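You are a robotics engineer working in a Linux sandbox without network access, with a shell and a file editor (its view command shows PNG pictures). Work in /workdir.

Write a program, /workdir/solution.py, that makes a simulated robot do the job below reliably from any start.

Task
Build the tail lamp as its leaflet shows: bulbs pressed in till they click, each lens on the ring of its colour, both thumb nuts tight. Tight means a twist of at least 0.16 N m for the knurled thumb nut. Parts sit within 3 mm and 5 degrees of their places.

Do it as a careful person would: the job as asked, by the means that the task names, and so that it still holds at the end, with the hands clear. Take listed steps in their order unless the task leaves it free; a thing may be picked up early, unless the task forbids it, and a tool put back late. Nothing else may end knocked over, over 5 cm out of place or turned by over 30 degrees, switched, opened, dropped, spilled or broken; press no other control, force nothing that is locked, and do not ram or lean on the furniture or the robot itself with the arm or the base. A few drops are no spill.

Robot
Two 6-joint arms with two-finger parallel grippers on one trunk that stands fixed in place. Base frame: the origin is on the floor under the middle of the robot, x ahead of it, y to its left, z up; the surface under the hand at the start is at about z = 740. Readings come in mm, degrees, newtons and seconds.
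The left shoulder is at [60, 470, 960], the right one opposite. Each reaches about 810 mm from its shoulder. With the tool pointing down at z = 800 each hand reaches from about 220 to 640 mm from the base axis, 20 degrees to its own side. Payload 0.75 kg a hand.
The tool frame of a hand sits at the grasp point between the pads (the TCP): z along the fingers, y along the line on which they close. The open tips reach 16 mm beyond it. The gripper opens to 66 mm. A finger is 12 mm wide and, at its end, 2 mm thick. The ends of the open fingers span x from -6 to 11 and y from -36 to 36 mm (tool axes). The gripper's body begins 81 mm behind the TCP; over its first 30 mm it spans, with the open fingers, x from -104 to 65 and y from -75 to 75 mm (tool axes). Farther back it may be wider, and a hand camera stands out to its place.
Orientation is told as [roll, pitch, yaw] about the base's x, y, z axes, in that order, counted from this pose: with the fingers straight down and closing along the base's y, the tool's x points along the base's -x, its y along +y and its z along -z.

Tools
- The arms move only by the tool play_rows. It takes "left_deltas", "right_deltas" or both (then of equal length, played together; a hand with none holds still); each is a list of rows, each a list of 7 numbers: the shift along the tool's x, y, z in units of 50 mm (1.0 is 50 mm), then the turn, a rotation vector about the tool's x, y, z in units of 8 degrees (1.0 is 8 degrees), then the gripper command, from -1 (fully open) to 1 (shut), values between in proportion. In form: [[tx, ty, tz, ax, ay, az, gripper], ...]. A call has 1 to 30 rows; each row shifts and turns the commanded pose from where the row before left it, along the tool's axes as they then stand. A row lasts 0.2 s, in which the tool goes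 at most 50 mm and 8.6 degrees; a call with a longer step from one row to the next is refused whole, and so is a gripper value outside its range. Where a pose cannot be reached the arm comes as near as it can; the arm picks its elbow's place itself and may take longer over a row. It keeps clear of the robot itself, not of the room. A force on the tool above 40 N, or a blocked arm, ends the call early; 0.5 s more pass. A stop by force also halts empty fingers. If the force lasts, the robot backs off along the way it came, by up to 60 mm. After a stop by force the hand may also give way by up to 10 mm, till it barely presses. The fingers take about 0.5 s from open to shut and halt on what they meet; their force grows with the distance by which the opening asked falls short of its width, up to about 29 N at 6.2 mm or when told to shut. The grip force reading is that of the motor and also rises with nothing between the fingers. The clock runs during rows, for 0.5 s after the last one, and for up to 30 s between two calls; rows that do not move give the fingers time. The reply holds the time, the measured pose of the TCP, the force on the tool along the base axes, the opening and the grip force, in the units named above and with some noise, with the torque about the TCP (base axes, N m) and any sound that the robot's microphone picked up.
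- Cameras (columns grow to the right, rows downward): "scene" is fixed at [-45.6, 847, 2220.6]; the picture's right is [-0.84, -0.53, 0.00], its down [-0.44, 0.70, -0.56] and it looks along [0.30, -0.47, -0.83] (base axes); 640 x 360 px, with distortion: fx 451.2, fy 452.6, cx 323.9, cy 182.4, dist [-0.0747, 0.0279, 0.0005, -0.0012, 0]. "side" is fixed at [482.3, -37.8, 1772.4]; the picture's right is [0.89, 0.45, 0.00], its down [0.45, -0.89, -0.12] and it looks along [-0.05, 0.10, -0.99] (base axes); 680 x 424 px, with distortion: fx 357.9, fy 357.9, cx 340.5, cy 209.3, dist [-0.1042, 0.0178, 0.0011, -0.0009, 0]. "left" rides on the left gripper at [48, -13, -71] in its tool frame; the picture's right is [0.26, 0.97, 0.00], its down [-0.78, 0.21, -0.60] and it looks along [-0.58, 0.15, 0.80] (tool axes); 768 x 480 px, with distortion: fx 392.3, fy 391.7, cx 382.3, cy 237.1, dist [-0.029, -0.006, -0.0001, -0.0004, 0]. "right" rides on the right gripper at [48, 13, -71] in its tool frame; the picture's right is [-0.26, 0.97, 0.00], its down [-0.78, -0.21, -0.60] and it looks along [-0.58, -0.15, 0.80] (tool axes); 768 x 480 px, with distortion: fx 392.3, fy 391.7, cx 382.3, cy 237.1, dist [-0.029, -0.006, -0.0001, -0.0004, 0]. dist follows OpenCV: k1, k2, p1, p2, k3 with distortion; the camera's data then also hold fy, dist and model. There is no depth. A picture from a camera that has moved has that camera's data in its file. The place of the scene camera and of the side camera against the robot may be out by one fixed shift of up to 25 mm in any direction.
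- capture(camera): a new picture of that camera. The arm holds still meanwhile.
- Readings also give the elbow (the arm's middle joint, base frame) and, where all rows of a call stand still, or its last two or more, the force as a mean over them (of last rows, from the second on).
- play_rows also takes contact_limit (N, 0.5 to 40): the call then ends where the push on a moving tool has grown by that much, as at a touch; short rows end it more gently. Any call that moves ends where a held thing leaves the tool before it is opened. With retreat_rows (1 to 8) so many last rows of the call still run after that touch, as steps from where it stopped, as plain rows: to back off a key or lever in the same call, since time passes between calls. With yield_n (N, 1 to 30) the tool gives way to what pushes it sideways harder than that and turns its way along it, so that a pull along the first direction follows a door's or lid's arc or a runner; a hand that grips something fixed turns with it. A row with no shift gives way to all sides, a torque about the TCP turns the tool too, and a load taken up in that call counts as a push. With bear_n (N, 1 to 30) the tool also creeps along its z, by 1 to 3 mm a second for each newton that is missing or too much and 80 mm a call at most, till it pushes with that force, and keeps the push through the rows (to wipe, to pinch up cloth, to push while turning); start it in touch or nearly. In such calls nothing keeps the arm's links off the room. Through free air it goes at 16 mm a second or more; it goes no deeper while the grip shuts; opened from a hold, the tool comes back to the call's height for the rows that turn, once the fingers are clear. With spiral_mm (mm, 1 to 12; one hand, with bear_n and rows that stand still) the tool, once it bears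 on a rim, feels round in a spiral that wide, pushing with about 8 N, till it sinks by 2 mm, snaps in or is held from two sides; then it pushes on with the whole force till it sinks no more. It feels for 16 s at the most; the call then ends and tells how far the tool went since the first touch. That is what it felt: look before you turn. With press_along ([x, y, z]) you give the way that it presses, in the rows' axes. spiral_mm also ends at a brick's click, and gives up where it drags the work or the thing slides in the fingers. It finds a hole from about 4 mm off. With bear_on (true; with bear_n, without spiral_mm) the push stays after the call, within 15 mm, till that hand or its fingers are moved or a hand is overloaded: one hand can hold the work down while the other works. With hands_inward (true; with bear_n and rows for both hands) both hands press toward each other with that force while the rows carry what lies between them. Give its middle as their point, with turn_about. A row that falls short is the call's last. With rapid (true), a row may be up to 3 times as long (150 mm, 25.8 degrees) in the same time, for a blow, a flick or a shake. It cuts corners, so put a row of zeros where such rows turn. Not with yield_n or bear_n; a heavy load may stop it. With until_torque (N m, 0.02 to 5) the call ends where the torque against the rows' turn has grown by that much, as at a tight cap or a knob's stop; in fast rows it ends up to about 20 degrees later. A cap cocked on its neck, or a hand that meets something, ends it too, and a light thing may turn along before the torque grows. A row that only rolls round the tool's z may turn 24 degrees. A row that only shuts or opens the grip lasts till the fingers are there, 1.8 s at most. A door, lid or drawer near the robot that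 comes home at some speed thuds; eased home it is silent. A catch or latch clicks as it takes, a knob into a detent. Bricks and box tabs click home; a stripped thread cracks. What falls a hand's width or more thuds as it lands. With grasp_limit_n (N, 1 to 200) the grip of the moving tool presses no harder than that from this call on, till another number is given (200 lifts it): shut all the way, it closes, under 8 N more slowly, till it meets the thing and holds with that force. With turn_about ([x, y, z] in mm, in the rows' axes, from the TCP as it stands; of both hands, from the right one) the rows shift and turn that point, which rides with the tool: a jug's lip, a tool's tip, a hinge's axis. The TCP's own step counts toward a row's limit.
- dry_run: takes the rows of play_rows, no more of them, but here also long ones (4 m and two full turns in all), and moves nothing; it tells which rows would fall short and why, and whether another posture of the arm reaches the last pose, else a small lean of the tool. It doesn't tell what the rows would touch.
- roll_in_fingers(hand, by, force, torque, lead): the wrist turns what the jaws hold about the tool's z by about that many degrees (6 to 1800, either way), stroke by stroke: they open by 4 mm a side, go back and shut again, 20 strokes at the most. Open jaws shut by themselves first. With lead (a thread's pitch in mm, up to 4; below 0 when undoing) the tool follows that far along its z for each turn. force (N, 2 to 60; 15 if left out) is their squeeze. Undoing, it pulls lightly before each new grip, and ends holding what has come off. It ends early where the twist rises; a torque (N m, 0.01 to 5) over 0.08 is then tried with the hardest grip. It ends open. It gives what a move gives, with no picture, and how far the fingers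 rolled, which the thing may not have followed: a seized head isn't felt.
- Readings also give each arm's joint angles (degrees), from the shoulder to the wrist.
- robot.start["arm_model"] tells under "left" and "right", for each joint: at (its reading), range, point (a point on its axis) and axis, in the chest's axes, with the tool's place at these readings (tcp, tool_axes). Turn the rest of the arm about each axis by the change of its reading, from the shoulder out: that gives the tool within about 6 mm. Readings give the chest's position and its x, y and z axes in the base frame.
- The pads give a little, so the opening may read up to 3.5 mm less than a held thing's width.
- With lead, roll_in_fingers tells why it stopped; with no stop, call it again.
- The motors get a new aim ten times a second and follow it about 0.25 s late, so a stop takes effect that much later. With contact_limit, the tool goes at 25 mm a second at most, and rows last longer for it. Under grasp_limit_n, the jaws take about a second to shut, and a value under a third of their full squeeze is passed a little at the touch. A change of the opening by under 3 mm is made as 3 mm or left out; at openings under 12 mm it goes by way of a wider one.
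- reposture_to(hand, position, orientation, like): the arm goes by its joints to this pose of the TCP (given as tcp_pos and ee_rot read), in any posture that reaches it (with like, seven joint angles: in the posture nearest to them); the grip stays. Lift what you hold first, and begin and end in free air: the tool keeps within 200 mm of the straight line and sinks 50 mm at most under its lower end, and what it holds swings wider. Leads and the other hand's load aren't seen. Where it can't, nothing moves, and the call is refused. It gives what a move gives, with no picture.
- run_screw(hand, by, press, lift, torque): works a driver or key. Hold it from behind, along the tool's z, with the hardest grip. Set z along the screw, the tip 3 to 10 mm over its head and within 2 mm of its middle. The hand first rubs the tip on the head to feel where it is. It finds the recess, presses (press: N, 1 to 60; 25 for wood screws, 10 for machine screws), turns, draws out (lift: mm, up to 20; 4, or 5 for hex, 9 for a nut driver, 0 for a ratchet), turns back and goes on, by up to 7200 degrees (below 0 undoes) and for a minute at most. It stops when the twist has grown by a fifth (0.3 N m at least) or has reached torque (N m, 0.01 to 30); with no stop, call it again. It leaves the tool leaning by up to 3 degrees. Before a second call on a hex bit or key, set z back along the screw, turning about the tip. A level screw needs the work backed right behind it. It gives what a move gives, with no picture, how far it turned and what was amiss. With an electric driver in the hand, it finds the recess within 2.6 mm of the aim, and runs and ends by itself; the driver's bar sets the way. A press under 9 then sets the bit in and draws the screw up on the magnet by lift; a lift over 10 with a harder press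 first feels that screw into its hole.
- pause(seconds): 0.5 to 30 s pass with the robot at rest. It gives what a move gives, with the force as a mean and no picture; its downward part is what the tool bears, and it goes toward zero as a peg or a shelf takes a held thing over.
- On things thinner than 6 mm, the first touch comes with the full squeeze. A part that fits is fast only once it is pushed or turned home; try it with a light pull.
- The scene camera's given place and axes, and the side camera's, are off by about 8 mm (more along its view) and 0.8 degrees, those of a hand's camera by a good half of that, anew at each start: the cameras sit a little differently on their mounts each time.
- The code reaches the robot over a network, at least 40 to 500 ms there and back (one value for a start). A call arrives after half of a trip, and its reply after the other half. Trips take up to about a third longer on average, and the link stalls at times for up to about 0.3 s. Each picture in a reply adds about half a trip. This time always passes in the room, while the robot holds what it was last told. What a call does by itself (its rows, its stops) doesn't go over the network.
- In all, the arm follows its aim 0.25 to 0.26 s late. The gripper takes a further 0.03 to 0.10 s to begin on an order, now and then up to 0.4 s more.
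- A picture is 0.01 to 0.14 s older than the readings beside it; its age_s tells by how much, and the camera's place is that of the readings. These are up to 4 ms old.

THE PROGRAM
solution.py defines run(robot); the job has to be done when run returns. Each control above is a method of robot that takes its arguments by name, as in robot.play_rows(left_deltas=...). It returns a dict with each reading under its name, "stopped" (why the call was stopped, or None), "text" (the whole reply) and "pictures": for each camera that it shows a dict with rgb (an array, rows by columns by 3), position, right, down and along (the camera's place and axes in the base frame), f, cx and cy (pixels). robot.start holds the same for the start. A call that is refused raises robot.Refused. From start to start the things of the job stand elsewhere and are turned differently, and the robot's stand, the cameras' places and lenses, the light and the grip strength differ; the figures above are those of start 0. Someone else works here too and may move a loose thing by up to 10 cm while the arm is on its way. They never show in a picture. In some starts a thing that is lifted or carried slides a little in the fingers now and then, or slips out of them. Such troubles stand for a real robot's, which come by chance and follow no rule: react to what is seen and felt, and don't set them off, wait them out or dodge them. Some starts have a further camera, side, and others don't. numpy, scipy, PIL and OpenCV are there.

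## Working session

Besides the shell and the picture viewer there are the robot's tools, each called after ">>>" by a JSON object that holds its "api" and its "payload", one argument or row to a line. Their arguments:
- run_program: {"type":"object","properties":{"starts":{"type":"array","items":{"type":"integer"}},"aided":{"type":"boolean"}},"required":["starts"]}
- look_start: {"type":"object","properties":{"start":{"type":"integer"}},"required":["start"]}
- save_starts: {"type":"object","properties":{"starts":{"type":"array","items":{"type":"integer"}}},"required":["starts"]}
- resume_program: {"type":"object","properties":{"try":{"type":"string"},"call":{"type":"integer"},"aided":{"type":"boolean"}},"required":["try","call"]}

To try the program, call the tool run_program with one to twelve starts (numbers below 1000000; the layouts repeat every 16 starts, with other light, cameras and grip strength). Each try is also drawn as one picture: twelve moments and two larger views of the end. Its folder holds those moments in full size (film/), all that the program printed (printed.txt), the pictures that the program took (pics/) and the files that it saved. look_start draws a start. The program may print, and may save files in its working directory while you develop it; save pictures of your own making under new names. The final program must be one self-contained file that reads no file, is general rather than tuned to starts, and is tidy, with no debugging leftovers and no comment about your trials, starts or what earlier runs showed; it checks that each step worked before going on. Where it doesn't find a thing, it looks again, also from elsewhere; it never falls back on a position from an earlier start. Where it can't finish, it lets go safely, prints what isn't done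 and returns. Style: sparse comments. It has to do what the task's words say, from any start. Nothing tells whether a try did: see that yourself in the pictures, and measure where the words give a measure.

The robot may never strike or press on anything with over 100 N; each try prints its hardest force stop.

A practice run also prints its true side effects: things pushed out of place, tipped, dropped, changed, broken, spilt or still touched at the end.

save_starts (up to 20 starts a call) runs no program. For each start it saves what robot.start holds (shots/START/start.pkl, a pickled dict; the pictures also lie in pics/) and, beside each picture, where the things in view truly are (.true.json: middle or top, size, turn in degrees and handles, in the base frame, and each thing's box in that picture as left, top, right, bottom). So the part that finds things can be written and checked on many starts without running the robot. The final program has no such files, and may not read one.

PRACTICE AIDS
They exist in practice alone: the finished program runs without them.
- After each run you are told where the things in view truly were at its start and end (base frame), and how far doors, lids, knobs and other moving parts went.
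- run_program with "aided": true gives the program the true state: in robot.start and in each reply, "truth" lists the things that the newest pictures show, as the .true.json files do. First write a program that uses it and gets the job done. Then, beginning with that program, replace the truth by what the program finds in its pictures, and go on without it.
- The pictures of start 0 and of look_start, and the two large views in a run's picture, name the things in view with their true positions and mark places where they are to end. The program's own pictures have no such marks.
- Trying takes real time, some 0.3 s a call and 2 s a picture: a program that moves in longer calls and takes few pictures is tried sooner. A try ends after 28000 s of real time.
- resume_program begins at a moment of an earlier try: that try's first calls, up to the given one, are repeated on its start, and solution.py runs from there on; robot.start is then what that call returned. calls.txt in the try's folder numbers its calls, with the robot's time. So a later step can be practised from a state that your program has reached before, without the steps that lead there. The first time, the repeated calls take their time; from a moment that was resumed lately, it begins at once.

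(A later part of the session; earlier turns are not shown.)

View /workdir/tmp/a.png

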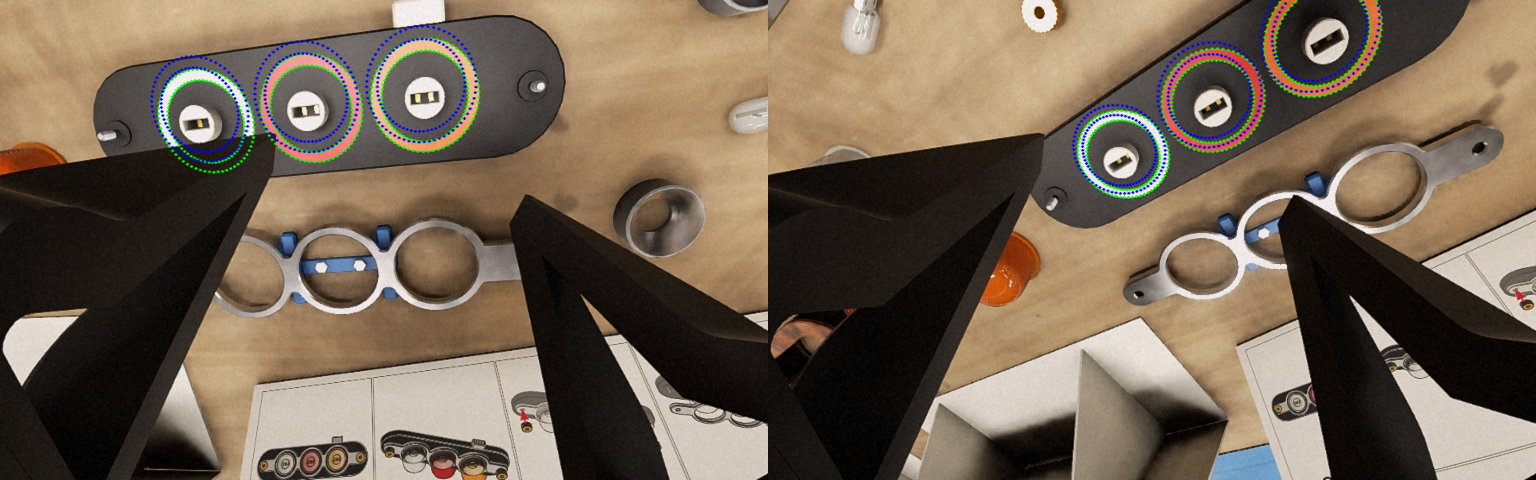

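```bash
cd /workdir && ls -la . dev dev/src runs tmp | head -120 && wc -l dev/src/*.py
```

```text
.:
total 40
drwxr-xr-x  8 agent agent 4096 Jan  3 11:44 .
drwxr-xr-x 22 root  root  4096 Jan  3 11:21 ..
drwxr-xr-x  3 agent agent 4096 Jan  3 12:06 dev
drwxr-xr-x  2 agent agent 4096 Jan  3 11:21 pics
drwxr-xr-x  8 agent agent 4096 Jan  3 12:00 runs
drwxr-xr-x 18 agent agent 4096 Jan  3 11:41 shots
-rw-r--r--  1 agent agent 3527 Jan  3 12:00 solution.py
drwxr-xr-x  3 agent agent 4096 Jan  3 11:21 start0
drwxr-xr-x  2 agent agent 4096 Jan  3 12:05 tmp
-rw-r--r--  1 agent agent  727 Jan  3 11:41 tools_mont.py

dev:
total 76
drwxr-xr-x 3 agent agent 4096 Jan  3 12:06 .
drwxr-xr-x 8 agent agent 4096 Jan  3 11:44 ..
-rw-r--r-- 1 agent agent 2917 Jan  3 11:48 base0.py
-rw-r--r-- 1 agent agent  216 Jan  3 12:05 build.py
-rw-r--r-- 1 agent agent  968 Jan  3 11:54 cal1.py
-rw-r--r-- 1 agent agent  750 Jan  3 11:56 cal2.py
-rw-r--r-- 1 agent agent  610 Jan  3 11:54 cal3.py
-rw-r--r-- 1 agent agent 1965 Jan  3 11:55 cal4.py
-rw-r--r-- 1 agent agent 2094 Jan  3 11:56 cal5.py
-rw-r--r-- 1 agent agent  806 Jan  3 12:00 cal6.py
-rw-r--r-- 1 agent agent 1164 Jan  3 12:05 cal7.py
-rw-r--r-- 1 agent agent  568 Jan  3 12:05 cal8.py
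-rw-r--r-- 1 agent agent  880 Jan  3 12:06 cal9.py
-rw-r--r-- 1 agent agent 4929 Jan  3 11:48 geo0.py
-rw-r--r-- 1 agent agent 1296 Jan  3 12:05 lib.py
-rw-r--r-- 1 agent agent  489 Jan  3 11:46 lm.py
-rw-r--r-- 1 agent agent  836 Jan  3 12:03 plot.py
drwxr-xr-x 2 agent agent 4096 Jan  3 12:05 src

dev/src:
total 32
drwxr-xr-x 2 agent agent 4096 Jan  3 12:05 .
drwxr-xr-x 3 agent agent 4096 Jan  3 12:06 ..
-rw-r--r-- 1 agent agent 2522 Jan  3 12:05 10_geometry.py
-rw-r--r-- 1 agent agent 8677 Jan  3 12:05 20_arm.py
-rw-r--r-- 1 agent agent 3505 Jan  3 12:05 30_view.py
-rw-r--r-- 1 agent agent 3235 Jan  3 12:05 40_housing.py

runs:
total 32
drwxr-xr-x 8 agent agent 4096 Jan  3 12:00 .
drwxr-xr-x 8 agent agent 4096 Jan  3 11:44 ..
drwxr-xr-x 4 agent agent 4096 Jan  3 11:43 002_start0
drwxr-xr-x 4 agent agent 4096 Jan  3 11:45 003_start13
drwxr-xr-x 4 agent agent 4096 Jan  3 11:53 004_start13
drwxr-xr-x 4 agent agent 4096 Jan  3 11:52 004_start9
drwxr-xr-x 4 agent agent 4096 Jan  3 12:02 005_start4
drwxr-xr-x 4 agent agent 4096 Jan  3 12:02 005_start9

tmp:
total 14980
drwxr-xr-x 2 agent agent    4096 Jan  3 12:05 .
drwxr-xr-x 8 agent agent    4096 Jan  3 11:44 ..
-rw-r--r-- 1 agent agent 1233896 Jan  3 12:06 a.png
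-rw-r--r-- 1 agent agent 3866580 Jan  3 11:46 b.png
-rw-r--r-- 1 agent agent    1185 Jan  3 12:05 bias.pkl
-rw-r--r-- 1 agent agent  146216 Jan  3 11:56 cal.pkl
-rw-r--r-- 1 agent agent 2740563 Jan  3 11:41 m.png
-rw-r--r-- 1 agent agent 3473073 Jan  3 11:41 m2.png
-rw-r--r-- 1 agent agent 3857454 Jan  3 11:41 m3.png
  108 dev/src/10_geometry.py
  189 dev/src/20_arm.py
   82 dev/src/30_view.py
   59 dev/src/40_housing.py
  438 total
```

```bash
cd /workdir && cat dev/src/10_geometry.py dev/src/20_arm.py
```

```text
"""Builds the tail lamp: reflectors, bulbs, lenses, bezel, thumb nuts. Units are mm, degrees and newtons."""
import itertools

import cv2
import numpy as np

X, Y, Z = np.eye(3)
DOWN = np.diag([-1.0, 1.0, -1.0])


class Trouble(Exception):
    """A step did not work."""


def unit(v):
    v = np.asarray(v, float)
    return v / (np.linalg.norm(v, axis=-1, keepdims=True) + 1e-12)


def length(v):
    return np.linalg.norm(v, axis=-1)


def wrap(a, period=360.0):
    return (a + period / 2) % period - period / 2


def heading(v):
    return np.degrees(np.arctan2(v[1], v[0]))


def angle(u, v):
    return np.degrees(np.arccos(np.clip(unit(u) @ unit(v), -1, 1)))


def rot(v):
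    return cv2.Rodrigues(np.radians(np.asarray(v, float)))[0]


def rotvec(R):
    s = np.array([R[2, 1] - R[1, 2], R[0, 2] - R[2, 0], R[1, 0] - R[0, 1]]) / 2
    c = (np.trace(R) - 1) / 2
    if c < -0.9:
        return np.degrees(cv2.Rodrigues(R)[0].ravel())
    return np.degrees(unit(s) * np.arctan2(length(s), c))


def pose(p=(0, 0, 0), R=np.eye(3)):
    T = np.eye(4)
    T[:3, :3], T[:3, 3] = R, p
    return T


def flat_pose(p, yaw=0.0):
    return pose(p, rot(Z * yaw))


def inverse(T):
    return pose(-T[:3, :3].T @ T[:3, 3], T[:3, :3].T)


def apply(T, P):
    return np.asarray(P, float) @ T[:3, :3].T + T[:3, 3]


def twist(x):
    return pose(x[:3], rot(x[3:6]))


def untwist(T):
    return np.r_[T[:3, 3], rotvec(T[:3, :3])]


def shifted(T, d):
    return pose(T[:3, 3] + d, T[:3, :3])


def turned(T, v, about):
    R = rot(v)
    return pose(about + R @ (T[:3, 3] - about), R @ T[:3, :3])


def between(A, B, s):
    w = rotvec(A[:3, :3].T @ B[:3, :3])
    return pose(A[:3, 3] + s * (B[:3, 3] - A[:3, 3]), A[:3, :3] @ rot(w * s))


def hand_axes(yaw, lean=0.0):
    """Fingers down and closing across the heading yaw; a positive lean lowers the camera's side."""
    return rot(Z * yaw) @ rot(-Y * lean) @ DOWN


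def jacobian(f, x, r):
    return np.stack([(f(x + 0.01 * e) - r) / 0.01 for e in np.eye(len(x))], 1)


def solve(f, x, spread, soft=None, rounds=3):
    """Gauss-Newton with a prior of that spread around zero; returns the solution and its information."""
    x, stiffness = np.array(x, float), 1 / np.square(spread)
    for _ in range(rounds):
        r = f(x)
        J = jacobian(f, x, r)
        w = np.ones(len(r)) if soft is None else 1 / (1 + (r / soft) ** 2)
        H = J.T @ (J * w[:, None]) + np.diag(stiffness)
        x -= np.linalg.solve(H, J.T @ (w * r) + stiffness * x)
    return x, H


UPPER_ARM, FOREARM, HAND, KINK = 305.9, 300.0, 199.75, 11.25
FULL_OPENING = 66.0


class Arm:
    """One arm. Poses are true ones: the readings, corrected by the calibration in bias."""

    def __init__(self, robot, side):
        self.robot, self.side = robot, side
        self.mirror = -1 if side == "left" else 1
        start = robot.start
        self.shoulder = np.add(start["arm_model"][side]["point"][1], np.round(start["chest position"]))
        self.bias = np.zeros(18)
        self.opening = FULL_OPENING
        self.heard = ""
        self.read(start)
        self.mount = inverse(self.reading) @ camera_pose(start["pictures"][side])
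        self.resync()

    def links(self, q):
        m = self.mirror
        R = rot(Z * m * q[0])
        elbow = self.shoulder + UPPER_ARM * (R @ rot(Y * (q[1] + KINK)))[:, 2]
        R = R @ rot(Y * (q[1] + q[2]))
        wrist = elbow + FOREARM * R[:, 2]
        R = R @ rot(Z * m * q[3]) @ rot(Y * q[4]) @ rot(Z * m * q[5])
        return elbow, wrist, pose(wrist + HAND * R[:, 2], R)

    def forward(self, q):
        return self.links(q)[2]

    def joints(self, T):
        """Joint angles for a pose, elbow up; a pose out of reach gives the stretched arm."""
        m = self.mirror
        w = T[:3, 3] - HAND * T[:3, 2] - self.shoulder
        d = np.clip(length(w), 50, UPPER_ARM + FOREARM - 0.01)
        lift = np.degrees(np.arccos((UPPER_ARM ** 2 + d * d - FOREARM ** 2) / (2 * UPPER_ARM * d)))
        bend = np.degrees(np.arccos((d * d - UPPER_ARM ** 2 - FOREARM ** 2) / (2 * UPPER_ARM * FOREARM)))
        slope = angle(w, Z) - lift
        E = (rot(Z * heading(w)) @ rot(Y * (slope + bend))).T @ T[:3, :3]
        return np.array([m * heading(w), slope - KINK, bend + KINK, m * heading(E[:, 2]), angle(E[:, 2], Z),
                         m * heading([-E[2, 0], E[2, 1]])])

    def stand(self, bias):
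        return pose(self.shoulder) @ twist(bias[12:]) @ pose(-self.shoulder)

    def corrected(self, reading, bias=None):
        bias = self.bias if bias is None else bias
        q = self.joints(reading)
        return self.stand(bias) @ self.forward(q + bias[:6]) @ inverse(self.forward(q)) @ reading

    def motors(self, T):
        return self.joints(inverse(self.stand(self.bias)) @ T) - self.bias[:6]

    def camera(self, bias=None):
        return self.mount @ twist((self.bias if bias is None else bias)[6:12])

    @property
    def tool(self):
        return self.corrected(self.reading)

    def ease(self, T):
        """Degrees by which a pose stays inside the well-behaved range of the joints."""
        q = self.motors(T)
        return min(100 - abs(q[0]), 67 - q[1], q[2] - 27, 160 - q[2], 110 - abs(q[3]), q[4] - 16, 120 - q[4],
                   168 - abs(q[5]))

    def read(self, reply):
        roll, pitch, yaw = reply[self.side + "_ee_rot"]
        self.reading = pose(reply[self.side + "_tcp_pos"], rot(Z * yaw) @ rot(Y * pitch) @ rot(X * roll) @ DOWN)
        self.force = np.array(reply.get(self.side + "_mean force", reply[self.side + "_force"]))
        self.torque = np.array(reply[self.side + "_ft_torque"])
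        self.width = reply[self.side + "_width"]
        self.stopped = reply.get("stopped")
        self.heard += reply.get("text", "")

    def dead_band(self):
        """How far each joint's aim has to run ahead before it moves down or up."""
        load = length((self.reading[:3, 3] - HAND * self.reading[:3, 2] - self.shoulder)[:2]) / 550
        return (np.array([-0.1, -1.4 * load ** 1.5, -0.1, -0.15, -0.2, -0.15]),
                np.array([0.1, 0.2, 0.35, 0.15, 0.15, 0.15]))

    def resync(self):
        self.aim = self.reading.copy()
        self.low, self.high = self.dead_band()

    def rows(self, aims):
        rows = []
        for goal in aims:
            step = untwist(inverse(self.aim) @ goal)
            n = int(max(length(step[:3]) / 48, length(step[3:]) / 8.3)) + 1
            for aim in [between(self.aim, goal, (i + 1) / n) for i in range(n)]:
                step = untwist(inverse(self.aim) @ aim)
                rows.append([*(step[:3] / 50).tolist(), *(step[3:] / 8).tolist(), self.grip])
                self.aim = aim
        return rows

    @property
    def grip(self):
        return float(np.clip(1 - 2 * self.opening / FULL_OPENING, -1, 1))

    def still(self, n=1):
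        return [[0.0] * 6 + [self.grip]] * n

    def play(self, rows, **options):
        for i in range(0, len(rows), 30):
            self.read(self.robot.play_rows(**{self.side + "_deltas": rows[i:i + 30]}, **options))
            if self.stopped:
                self.resync()
                return False
        return True

    def set_opening(self, opening, **options):
        self.opening = opening
        self.play(self.still(3), **options)

    def path(self, goals, speed):
        """Aims that lead along straight lines through the goals, each ahead of its joints by their dead band."""
        aims, here, q = [], self.tool, self.joints(self.reading)
        lead = self.joints(self.aim) - q
        for goal in goals:
            step = untwist(inverse(here) @ goal)
            n = int(max(length(step[:3]), length(step[3:]) * 4.5) / speed) + 1
            for i in range(n):
                s = (i + 1) / n
                motors = self.motors(between(here, goal, s if n < 4 else 0.6 * s + 0.4 * s * s * (3 - 2 * s)))
                lead = np.where(motors - q > 0.08, self.high, np.where(motors - q < -0.08, self.low, lead))
                q = motors
                aims.append(self.forward(q + lead))
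            here = goal
        return aims

    def learn_band(self, before):
        q = self.joints(self.reading)
        slack, moved = self.joints(self.aim) - q, q - before
        low, high = self.dead_band()
        up, down = (moved > 0.15) | (slack > self.high), (moved < -0.15) | (slack < self.low)
        up, down = up & ~(slack < self.low), down & ~(slack > self.high)
        self.high = np.where(up, slack, np.where(down, slack + high - low, self.high))
        self.low = self.high - (high - low)

    def move(self, *goals, speed=30.0, **options):
        """Goes through free air; raises Trouble if something stops the arm."""
        q = self.joints(self.reading)
        low, high = self.dead_band()
        self.aim = self.forward(q + np.clip(self.joints(self.aim) - q, low - 0.3, high + 0.3))
        self.low, self.high = low, high
        if not self.play(self.rows(self.path(goals, speed)) + self.still(), **options):
            raise Trouble(f"the {self.side} arm was stopped: {self.stopped}")
        self.learn_band(q)

    def error(self, goal, point):
        tool = self.tool
        return np.r_[apply(goal, point) - apply(tool, point), rotvec(goal[:3, :3] @ tool[:3, :3].T)]

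    def settle(self, goal, point=(0, 0, 0), side=0.5, up=1.5, turn=1.0, tries=10):
        """Brings a point that rides with the tool to its place, leaving small errors to the lightest joints."""
        scale = np.array([side, side, up, turn, turn, turn])
        for _ in range(tries):
            e = self.error(goal, point)
            if max(length(e[:2]) / side, abs(e[2]) / up, length(e[3:]) / turn / 1.5) < 1:
                return True
            q = self.joints(self.reading)
            here = self.forward(q + self.bias[:6])

            def left_over(dq):
                T = self.forward(q + self.bias[:6] + dq)
                return (np.r_[apply(T, point) - apply(here, point), rotvec(T[:3, :3] @ here[:3, :3].T)] - e) / scale
            spread = np.array([0.3, 0.3, 0.6, 1.5, 1.5, 1.5]) * max(1.0, length(e[:3]) / 2)
            dq = solve(left_over, np.zeros(6), spread, rounds=1)[0]
            idle = np.abs(dq) < [0.08, 0.1 if dq[1] > 0 else 0.25, 0.12, 0, 0, 0]
            dq = solve(left_over, np.zeros(6), np.where(idle, 1e-3, spread), rounds=1)[0]
            aim = np.where(np.abs(dq) < 0.04, self.joints(self.aim), q + 0.85 * dq + np.where(dq > 0, self.high, self.low))
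            if not self.play(self.rows([self.forward(aim)]) + self.still()):
                raise Trouble(f"the {self.side} arm was stopped: {self.stopped}")
            self.learn_band(q)
        return False

    def look(self):
        picture = self.robot.capture(camera=self.side)["pictures"][self.side]
        self.reading = camera_pose(picture) @ inverse(self.mount)
        return View(picture, self)

    def viewpoint(self, target, distance, axes, pixel=(382, 110)):
        """The tool pose that shows the target at about that pixel."""
        ray = unit([(pixel[0] - 382) / 392, (pixel[1] - 237) / 392, 1])
        return pose(target - axes @ apply(self.camera(), ray * distance), axes)
```

```bash
cd /workdir && cat dev/src/30_view.py dev/src/40_housing.py dev/lib.py dev/build.py dev/lm.py tools_mont.py
```

```text
def camera_pose(picture):
    u, _, vt = np.linalg.svd(np.stack([picture["right"], picture["down"], picture["along"]], 1))
    return pose(picture["position"], u @ vt)


def sample(image, uv):
    uv = np.asarray(uv, np.float32)
    return cv2.remap(image, uv[..., 0], uv[..., 1], cv2.INTER_LINEAR, borderMode=cv2.BORDER_REPLICATE)


class View:
    """A picture with its camera's true pose."""

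    def __init__(self, picture, arm=None):
        self.rgb = cv2.GaussianBlur(np.asarray(picture["rgb"], np.float32), (0, 0), 0.7)
        self.focal = np.array([picture["f"], picture.get("fy", picture["f"])])
        self.middle = np.array([picture["cx"], picture["cy"]])
        self.dist = np.array(picture.get("dist", np.zeros(5)), float)
        self.size = np.array(self.rgb.shape[1::-1])
        self.arm = arm
        self.pose = camera_pose(picture)
        if arm:
            self.reading, self.width = arm.reading, arm.width
            self.update()

    def update(self):
        self.tool = self.arm.corrected(self.reading)
        self.pose = self.tool @ self.arm.camera()

    @property
    def eye(self):
        return self.pose[:3, 3]

    def project(self, P):
        c = (np.asarray(P, float) - self.eye) @ self.pose[:3, :3]
        x, y = c[..., 0] / np.maximum(c[..., 2], 1), c[..., 1] / np.maximum(c[..., 2], 1)
        k1, k2, p1, p2, k3 = self.dist
        r = np.minimum(x * x + y * y, 2.0)
        g = 1 + r * (k1 + r * (k2 + r * k3))
        bent = [x * g + 2 * p1 * x * y + p2 * (r + 2 * x * x), y * g + p1 * (r + 2 * y * y) + 2 * p2 * x * y]
        return np.stack(bent, -1) * self.focal + self.middle

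    def rays(self, uv):
        K = np.array([[self.focal[0], 0, self.middle[0]], [0, self.focal[1], self.middle[1]], [0, 0, 1]])
        flat = cv2.undistortPoints(np.array(uv, float).reshape(-1, 1, 2), K, self.dist).reshape(-1, 2)
        return unit(np.c_[flat, np.ones(len(flat))]) @ self.pose[:3, :3].T

    def inside(self, uv, margin=3):
        return np.all((uv > margin) & (uv < self.size - 1 - margin), axis=-1)

    def outline(self, points, along, out):
        """Pixels of edge points and their outward normals in the picture."""
        uv = self.project(points)
        t = self.project(points + 0.1 * along) - uv
        n = unit(np.c_[t[:, 1], -t[:, 0]])
        return uv, n * np.sign(np.sum(n * (self.project(points + 0.1 * out) - uv), 1))[:, None]


def find_edges(image, uv, normals, reach, contrast):
    """Along each normal, the nearby place where the image falls most steeply."""
    t = np.arange(-reach - 1.5, reach + 1.6, 0.5)
    profile = sample(image, uv[:, None] + normals[:, None] * t[None, :, None])
    fall, t = profile[:, :-2] - profile[:, 2:], t[1:-1]
    if fall.ndim == 3:
        fall = length(fall)
    k = np.clip(np.argmax(fall * np.exp(-0.5 * (t / reach) ** 2), 1), 1, len(t) - 2)
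    a, b, c = (fall[np.arange(len(k)), k + i] for i in (-1, 0, 1))
    offset = t[k] + 0.25 * np.clip((a - c) / np.minimum(a - 2 * b + c, -1e-6), -2, 2)
    return uv + normals * offset[:, None], (b > contrast) & (b >= a) & (b >= c)


def circle(centre, radius, n=48, inward=False):
    """Points, tangents and outward directions of a level circle."""
    a = np.arange(n) * 2 * np.pi / n
    out = np.c_[np.cos(a), np.sin(a), 0 * a]
    return np.stack([centre + radius * out, np.cross(Z, out), -out if inward else out], 1)


def moved_edges(T, edges):
    return apply(T, edges[:, 0]), edges[:, 1] @ T[:3, :3].T, edges[:, 2] @ T[:3, :3].T


PLATE, PITCH, RING = 14.0, 72.0, (26.4, 33.0)
RINGS = np.vstack([circle([0, k * PITCH, PLATE], r, 64, r == RING[0]) for k in (-1, 0, 1) for r in RING])


def fit_rings(view, housing, spread, reaches=(8, 5, 3, 2, 2)):
    """Fits the housing's pose to its painted rings; returns the pose, its information and the edge count."""
    red, x = np.ascontiguousarray(view.rgb[..., 0]), np.zeros(6)
    for reach in reaches:
        uv, normals = view.outline(*moved_edges(housing @ twist(x), RINGS))
        found, ok = find_edges(red, uv, normals, reach, 14)
        ok &= view.inside(uv)

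        def misfit(x):
            return np.sum((view.project(apply(housing @ twist(x), RINGS[ok, 0])) - found[ok]) * normals[ok], 1)
        x, information = solve(misfit, x, spread, max(reach / 4, 0.4))
    return housing @ twist(x), information, int(np.sum(np.abs(misfit(x)) < 0.7))


def search_rings(view, housing, span, yaws):
    """Coarse search for the row of rings around an expected pose."""
    step = 2.0
    gx, gy = np.meshgrid(np.arange(-span[0] - 50, span[0] + 50, step), np.arange(-span[1] - 130, span[1] + 130, step))
    uv = view.project(apply(housing, np.stack([gx, gy, 0 * gx + PLATE], -1)))
    red = sample(np.ascontiguousarray(view.rgb[..., 0]), uv)
    ridges = np.clip(cv2.GaussianBlur(red, (0, 0), 1.0) - cv2.GaussianBlur(red, (0, 0), 3.0), -20, 20)
    ridges = (ridges * view.inside(uv)).astype(np.float32)
    tx, ty = np.meshgrid(np.arange(-70, 71, step), np.arange(-134, 135, step))
    best = (-np.inf,)
    for scale, yaw in itertools.product((0.86, 0.93, 1.0, 1.08, 1.16), yaws):
        centres = [scale * k * PITCH * rot(Z * yaw)[:2, 1] for k in (-1, 0, 1)]
        bands = sum(np.exp(-0.5 * ((np.hypot(tx - cx, ty - cy) - scale * np.mean(RING)) / 3) ** 2) for cx, cy in centres)
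        bands -= cv2.GaussianBlur(bands, (0, 0), 3.0)
        match = cv2.filter2D(ridges, -1, (bands / np.linalg.norm(bands)).astype(np.float32), borderType=cv2.BORDER_CONSTANT)
        match *= (np.abs(gx) < span[0]) & (np.abs(gy) < span[1])
        k = np.unravel_index(match.argmax(), match.shape)
        best = max(best, (match[k], gx[k], gy[k], yaw, scale))
    _, x, y, yaw, scale = best
    found = housing @ flat_pose([x, y, 0], yaw)
    return shifted(found, (apply(found, Z * PLATE) - view.eye) * (1 / scale - 1))


BIAS_SPREAD = np.array([1.0, 1.0, 1.0, 1.5, 4.0, 4.0, 4.0, 4.0, 4.0, 0.4, 0.4, 0.4, 12.0, 12.0, 3.0, 0.4, 0.4, 2.0])


def calibrate(arm, housing, sightings):
    """Joint offsets, camera mount and stand that explain how the housing looked from each pose."""
    def misfit(bias):
        camera = arm.camera(bias)
        return np.concatenate([whiten @ untwist(inverse(arm.corrected(reading, bias) @ camera @ seen) @ housing)
                               for reading, seen, whiten in sightings])
    arm.bias = solve(misfit, arm.bias, BIAS_SPREAD, soft=None if len(sightings) < 5 else 3.0)[0]
    return np.sqrt(np.mean(misfit(arm.bias).reshape(-1, 6) ** 2, 1))


def sighting(view, found, information):
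    noise = 0.25 * np.linalg.inv(information) + np.diag([0.2, 0.2, 0.2, 0.04, 0.04, 0.04]) ** 2
    return view.reading, inverse(view.pose) @ found, np.linalg.cholesky(np.linalg.inv(noise)).T


import glob,pickle,sys,types,time
sys.path.insert(0,'/workdir'); sys.path.insert(0,'/workdir/dev')
for f in sorted(glob.glob('/workdir/dev/src/*.py')): exec(compile(open(f).read(),f,'exec'))
from tools_mont import mont
np.set_printoptions(precision=2,suppress=True,linewidth=200)
def fake_arm(start,side): return Arm(types.SimpleNamespace(start=pickle.load(open(f'/workdir/shots/{start}/start.pkl','rb'))),side)
def old_view(arm,e):
    arm.reading=camera_pose(e['pic'])@inverse(arm.mount); arm.width=e['r'][arm.side+'_width']; v=View(e['pic'],arm); v.raw=e['pic']['rgb']; return v
def canvas(v,s=1,box=None):
    im=v.raw[:,:,::-1] if hasattr(v,'raw') else v.rgb[:,:,::-1].astype(np.uint8)
    box=box or (0,0,*v.size); x0,y0,x1,y1=box
    M=np.array([[s,0,(0.5-x0)*s-.5],[0,s,(0.5-y0)*s-.5]]); return cv2.warpAffine(im,M,(int((x1-x0)*s),int((y1-y0)*s)),flags=cv2.INTER_CUBIC),M
def dots(c,uv,col=(0,255,0),r=6):
    im,M=c
    for u in np.reshape(uv,(-1,2))@M[:,:2].T+M[:,2]:
        if np.abs(u).max()<3000: cv2.circle(im,tuple(np.round(u*8).astype(int)),r,col,-1,cv2.LINE_AA,3)
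    return c
def label(c,t): cv2.putText(c[0],str(t),(4,16),0,0.5,(0,255,255),1,cv2.LINE_AA); return c
def around(v,P,half):
    u=v.project(P).round().astype(int); return (u[0]-half,u[1]-half,u[0]+half,u[1]+half)
import sys,glob
parts=[open(f).read() for f in sorted(glob.glob('/workdir/dev/src/*.py'))]
src=''.join(parts)
for f in sys.argv[1:]: src+='\n'+open(f).read()
open('/workdir/solution.py','w').write(src.rstrip()+'\n')
import sys,pickle,cv2,numpy as np
sys.path.insert(0,'/workdir')
from tools_mont import mont
# usage: lm.py log out cols scale idx... [rot]
log=pickle.load(open(sys.argv[1],'rb')); ims=[]
rot='rot' in sys.argv
for i in sys.argv[5:]:
    if i=='rot': continue
    e=log[int(i)]; im=e['pic']['rgb'][:,:,::-1].copy()
    if rot: im=im[::-1,::-1].copy()
    cv2.putText(im,f"{i} {e['tag']}",(5,18),0,0.55,(0,255,255),2); ims.append(im)
mont(ims,int(sys.argv[3]),sys.argv[2],float(sys.argv[4]))
import sys, cv2, numpy as np
def mont(ims, cols, out, scale=1.0):
    h=max(i.shape[0] for i in ims); w=max(i.shape[1] for i in ims)
    rows=(len(ims)+cols-1)//cols
    M=np.zeros((rows*h,cols*w,3),np.uint8)
    for k,i in enumerate(ims):
        M[(k//cols)*h:(k//cols)*h+i.shape[0],(k%cols)*w:(k%cols)*w+i.shape[1]]=i
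    if scale!=1: M=cv2.resize(M,None,fx=scale,fy=scale,interpolation=cv2.INTER_AREA if scale<1 else cv2.INTER_CUBIC)
    cv2.imwrite(out,M)
if __name__=='__main__':
    out=sys.argv[1]; cols=int(sys.argv[2]); sc=float(sys.argv[3])
    ims=[]
    for f in sys.argv[4:]:
        i=cv2.imread(f); cv2.putText(i,'/'.join(f.split('/')[-3:]),(5,18),0,0.55,(0,255,255),2); ims.append(i)
    mont(ims,cols,out,sc)
```

View /workdir/start0/pics/000_side.png

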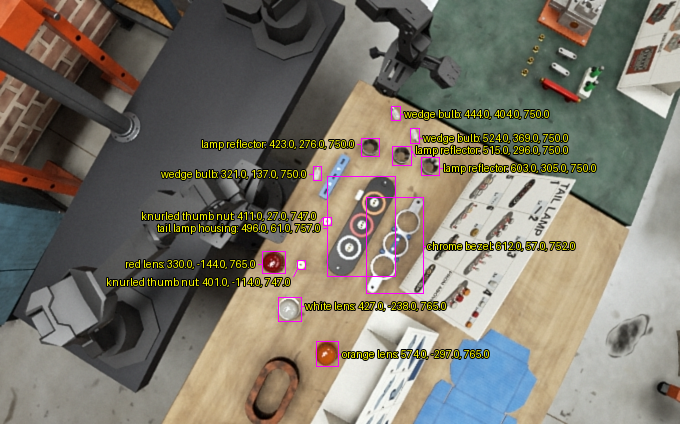

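```bash
cd /workdir && python dev/lm.py runs/003_start13/log.pkl tmp/a.png 2 1 1 5 6 7 8 9 rot && python dev/lm.py runs/003_start13/log.pkl tmp/b.png 2 1 10 11 12 13 14 15 rot && python dev/lm.py runs/003_start13/log.pkl tmp/c.png 2 1 16 17 18 19 20 21 rot && cat shots/13/pics/*side.true.json | head -150
```

```text
{"time_s": 0.0, "things": [{"name": "tail lamp housing", "centre": [392.0, 103.0, 757.0], "size": [312.0, 96.0, 34.0], "yaw": -84.0, "tilt": 0, "foot_top_z": [740.0, 774.0], "box": [278, 202, 382, 290]}, {"name": "lamp reflector", "centre": [260.0, 329.0, 750.0], "size": [50.0, 50.0, 20.0], "yaw": 178.0, "tilt": 0, "foot_top_z": [740.0, 760.0], "box": [422, 257, 443, 277]}, {"name": "orange lens", "centre": [509.0, -132.0, 765.0], "size": [60.0, 60.0, 50.0], "yaw": 26.0, "tilt": 0, "foot_top_z": [740.0, 790.0], "box": [221, 200, 247, 225]}, {"name": "lamp reflector", "centre": [414.0, 318.0, 750.0], "size": [50.0, 50.0, 20.0], "yaw": 107.0, "tilt": 0, "foot_top_z": [740.0, 760.0], "box": [377, 299, 399, 320]}, {"name": "red lens", "centre": [406.0, -120.0, 765.0], "size": [60.0, 60.0, 50.0], "yaw": 155.0, "tilt": 0, "foot_top_z": [740.0, 790.0], "box": [253, 174, 278, 200]}, {"name": "lamp reflector", "centre": [391.0, 405.0, 750.0], "size": [50.0, 50.0, 20.0], "yaw": 37.0, "tilt": 0, "foot_top_z": [740.0, 760.0], "box": [410, 317, 431, 339]}, {"name": "white lens", "centre": [348.0, -254.0, 765.0], "size": [60.0, 60.0, 50.0], "yaw": 4.0, "tilt": 0, "foot_top_z": [740.0, 790.0], "box": [235, 128, 260, 152]}, {"name": "chrome bezel", "centre": [505.0, 110.0, 752.0], "size": [301.0, 74.0, 8.0], "yaw": -85.0, "tilt": 0, "foot_top_z": [748.0, 756.0], "box": [253, 238, 351, 319]}, {"name": "wedge bulb", "centre": [217.0, 410.0, 750.0], "size": [20.0, 20.0, 42.0],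 "yaw": 2.0, "tilt": 90, "foot_top_z": [740.0, 760.0], "box": [461, 269, 474, 284]}, {"name": "wedge bulb", "centre": [330.0, -146.0, 750.0], "size": [20.0, 20.0, 42.0], "yaw": -115.0, "tilt": 90, "foot_top_z": [740.0, 760.0], "box": [275, 153, 285, 169]}, {"name": "wedge bulb", "centre": [327.0, 384.0, 750.0], "size": [20.0, 20.0, 42.0], "yaw": 93.0, "tilt": 90, "foot_top_z": [740.0, 760.0], "box": [423, 295, 439, 309]}, {"name": "knurled thumb nut", "centre": [273.0, -176.0, 747.0], "size": [22.0, 22.0, 15.0], "yaw": -148.0, "tilt": 0, "foot_top_z": [740.0, 755.0], "box": [284, 136, 292, 145]}, {"name": "knurled thumb nut", "centre": [274.0, 78.0, 747.0], "size": [22.0, 22.0, 15.0], "yaw": 179.0, "tilt": 0, "foot_top_z": [740.0, 755.0], "box": [352, 199, 361, 208]}, {"name": "tail lamp leaflet", "centre": [644.0, 230.0, 873.0], "size": [420.0, 193.0, 265.0], "yaw": -85.0, "tilt": 0, "foot_top_z": [740.0, 1005.0], "box": [171, 267, 390, 443]}]}
```

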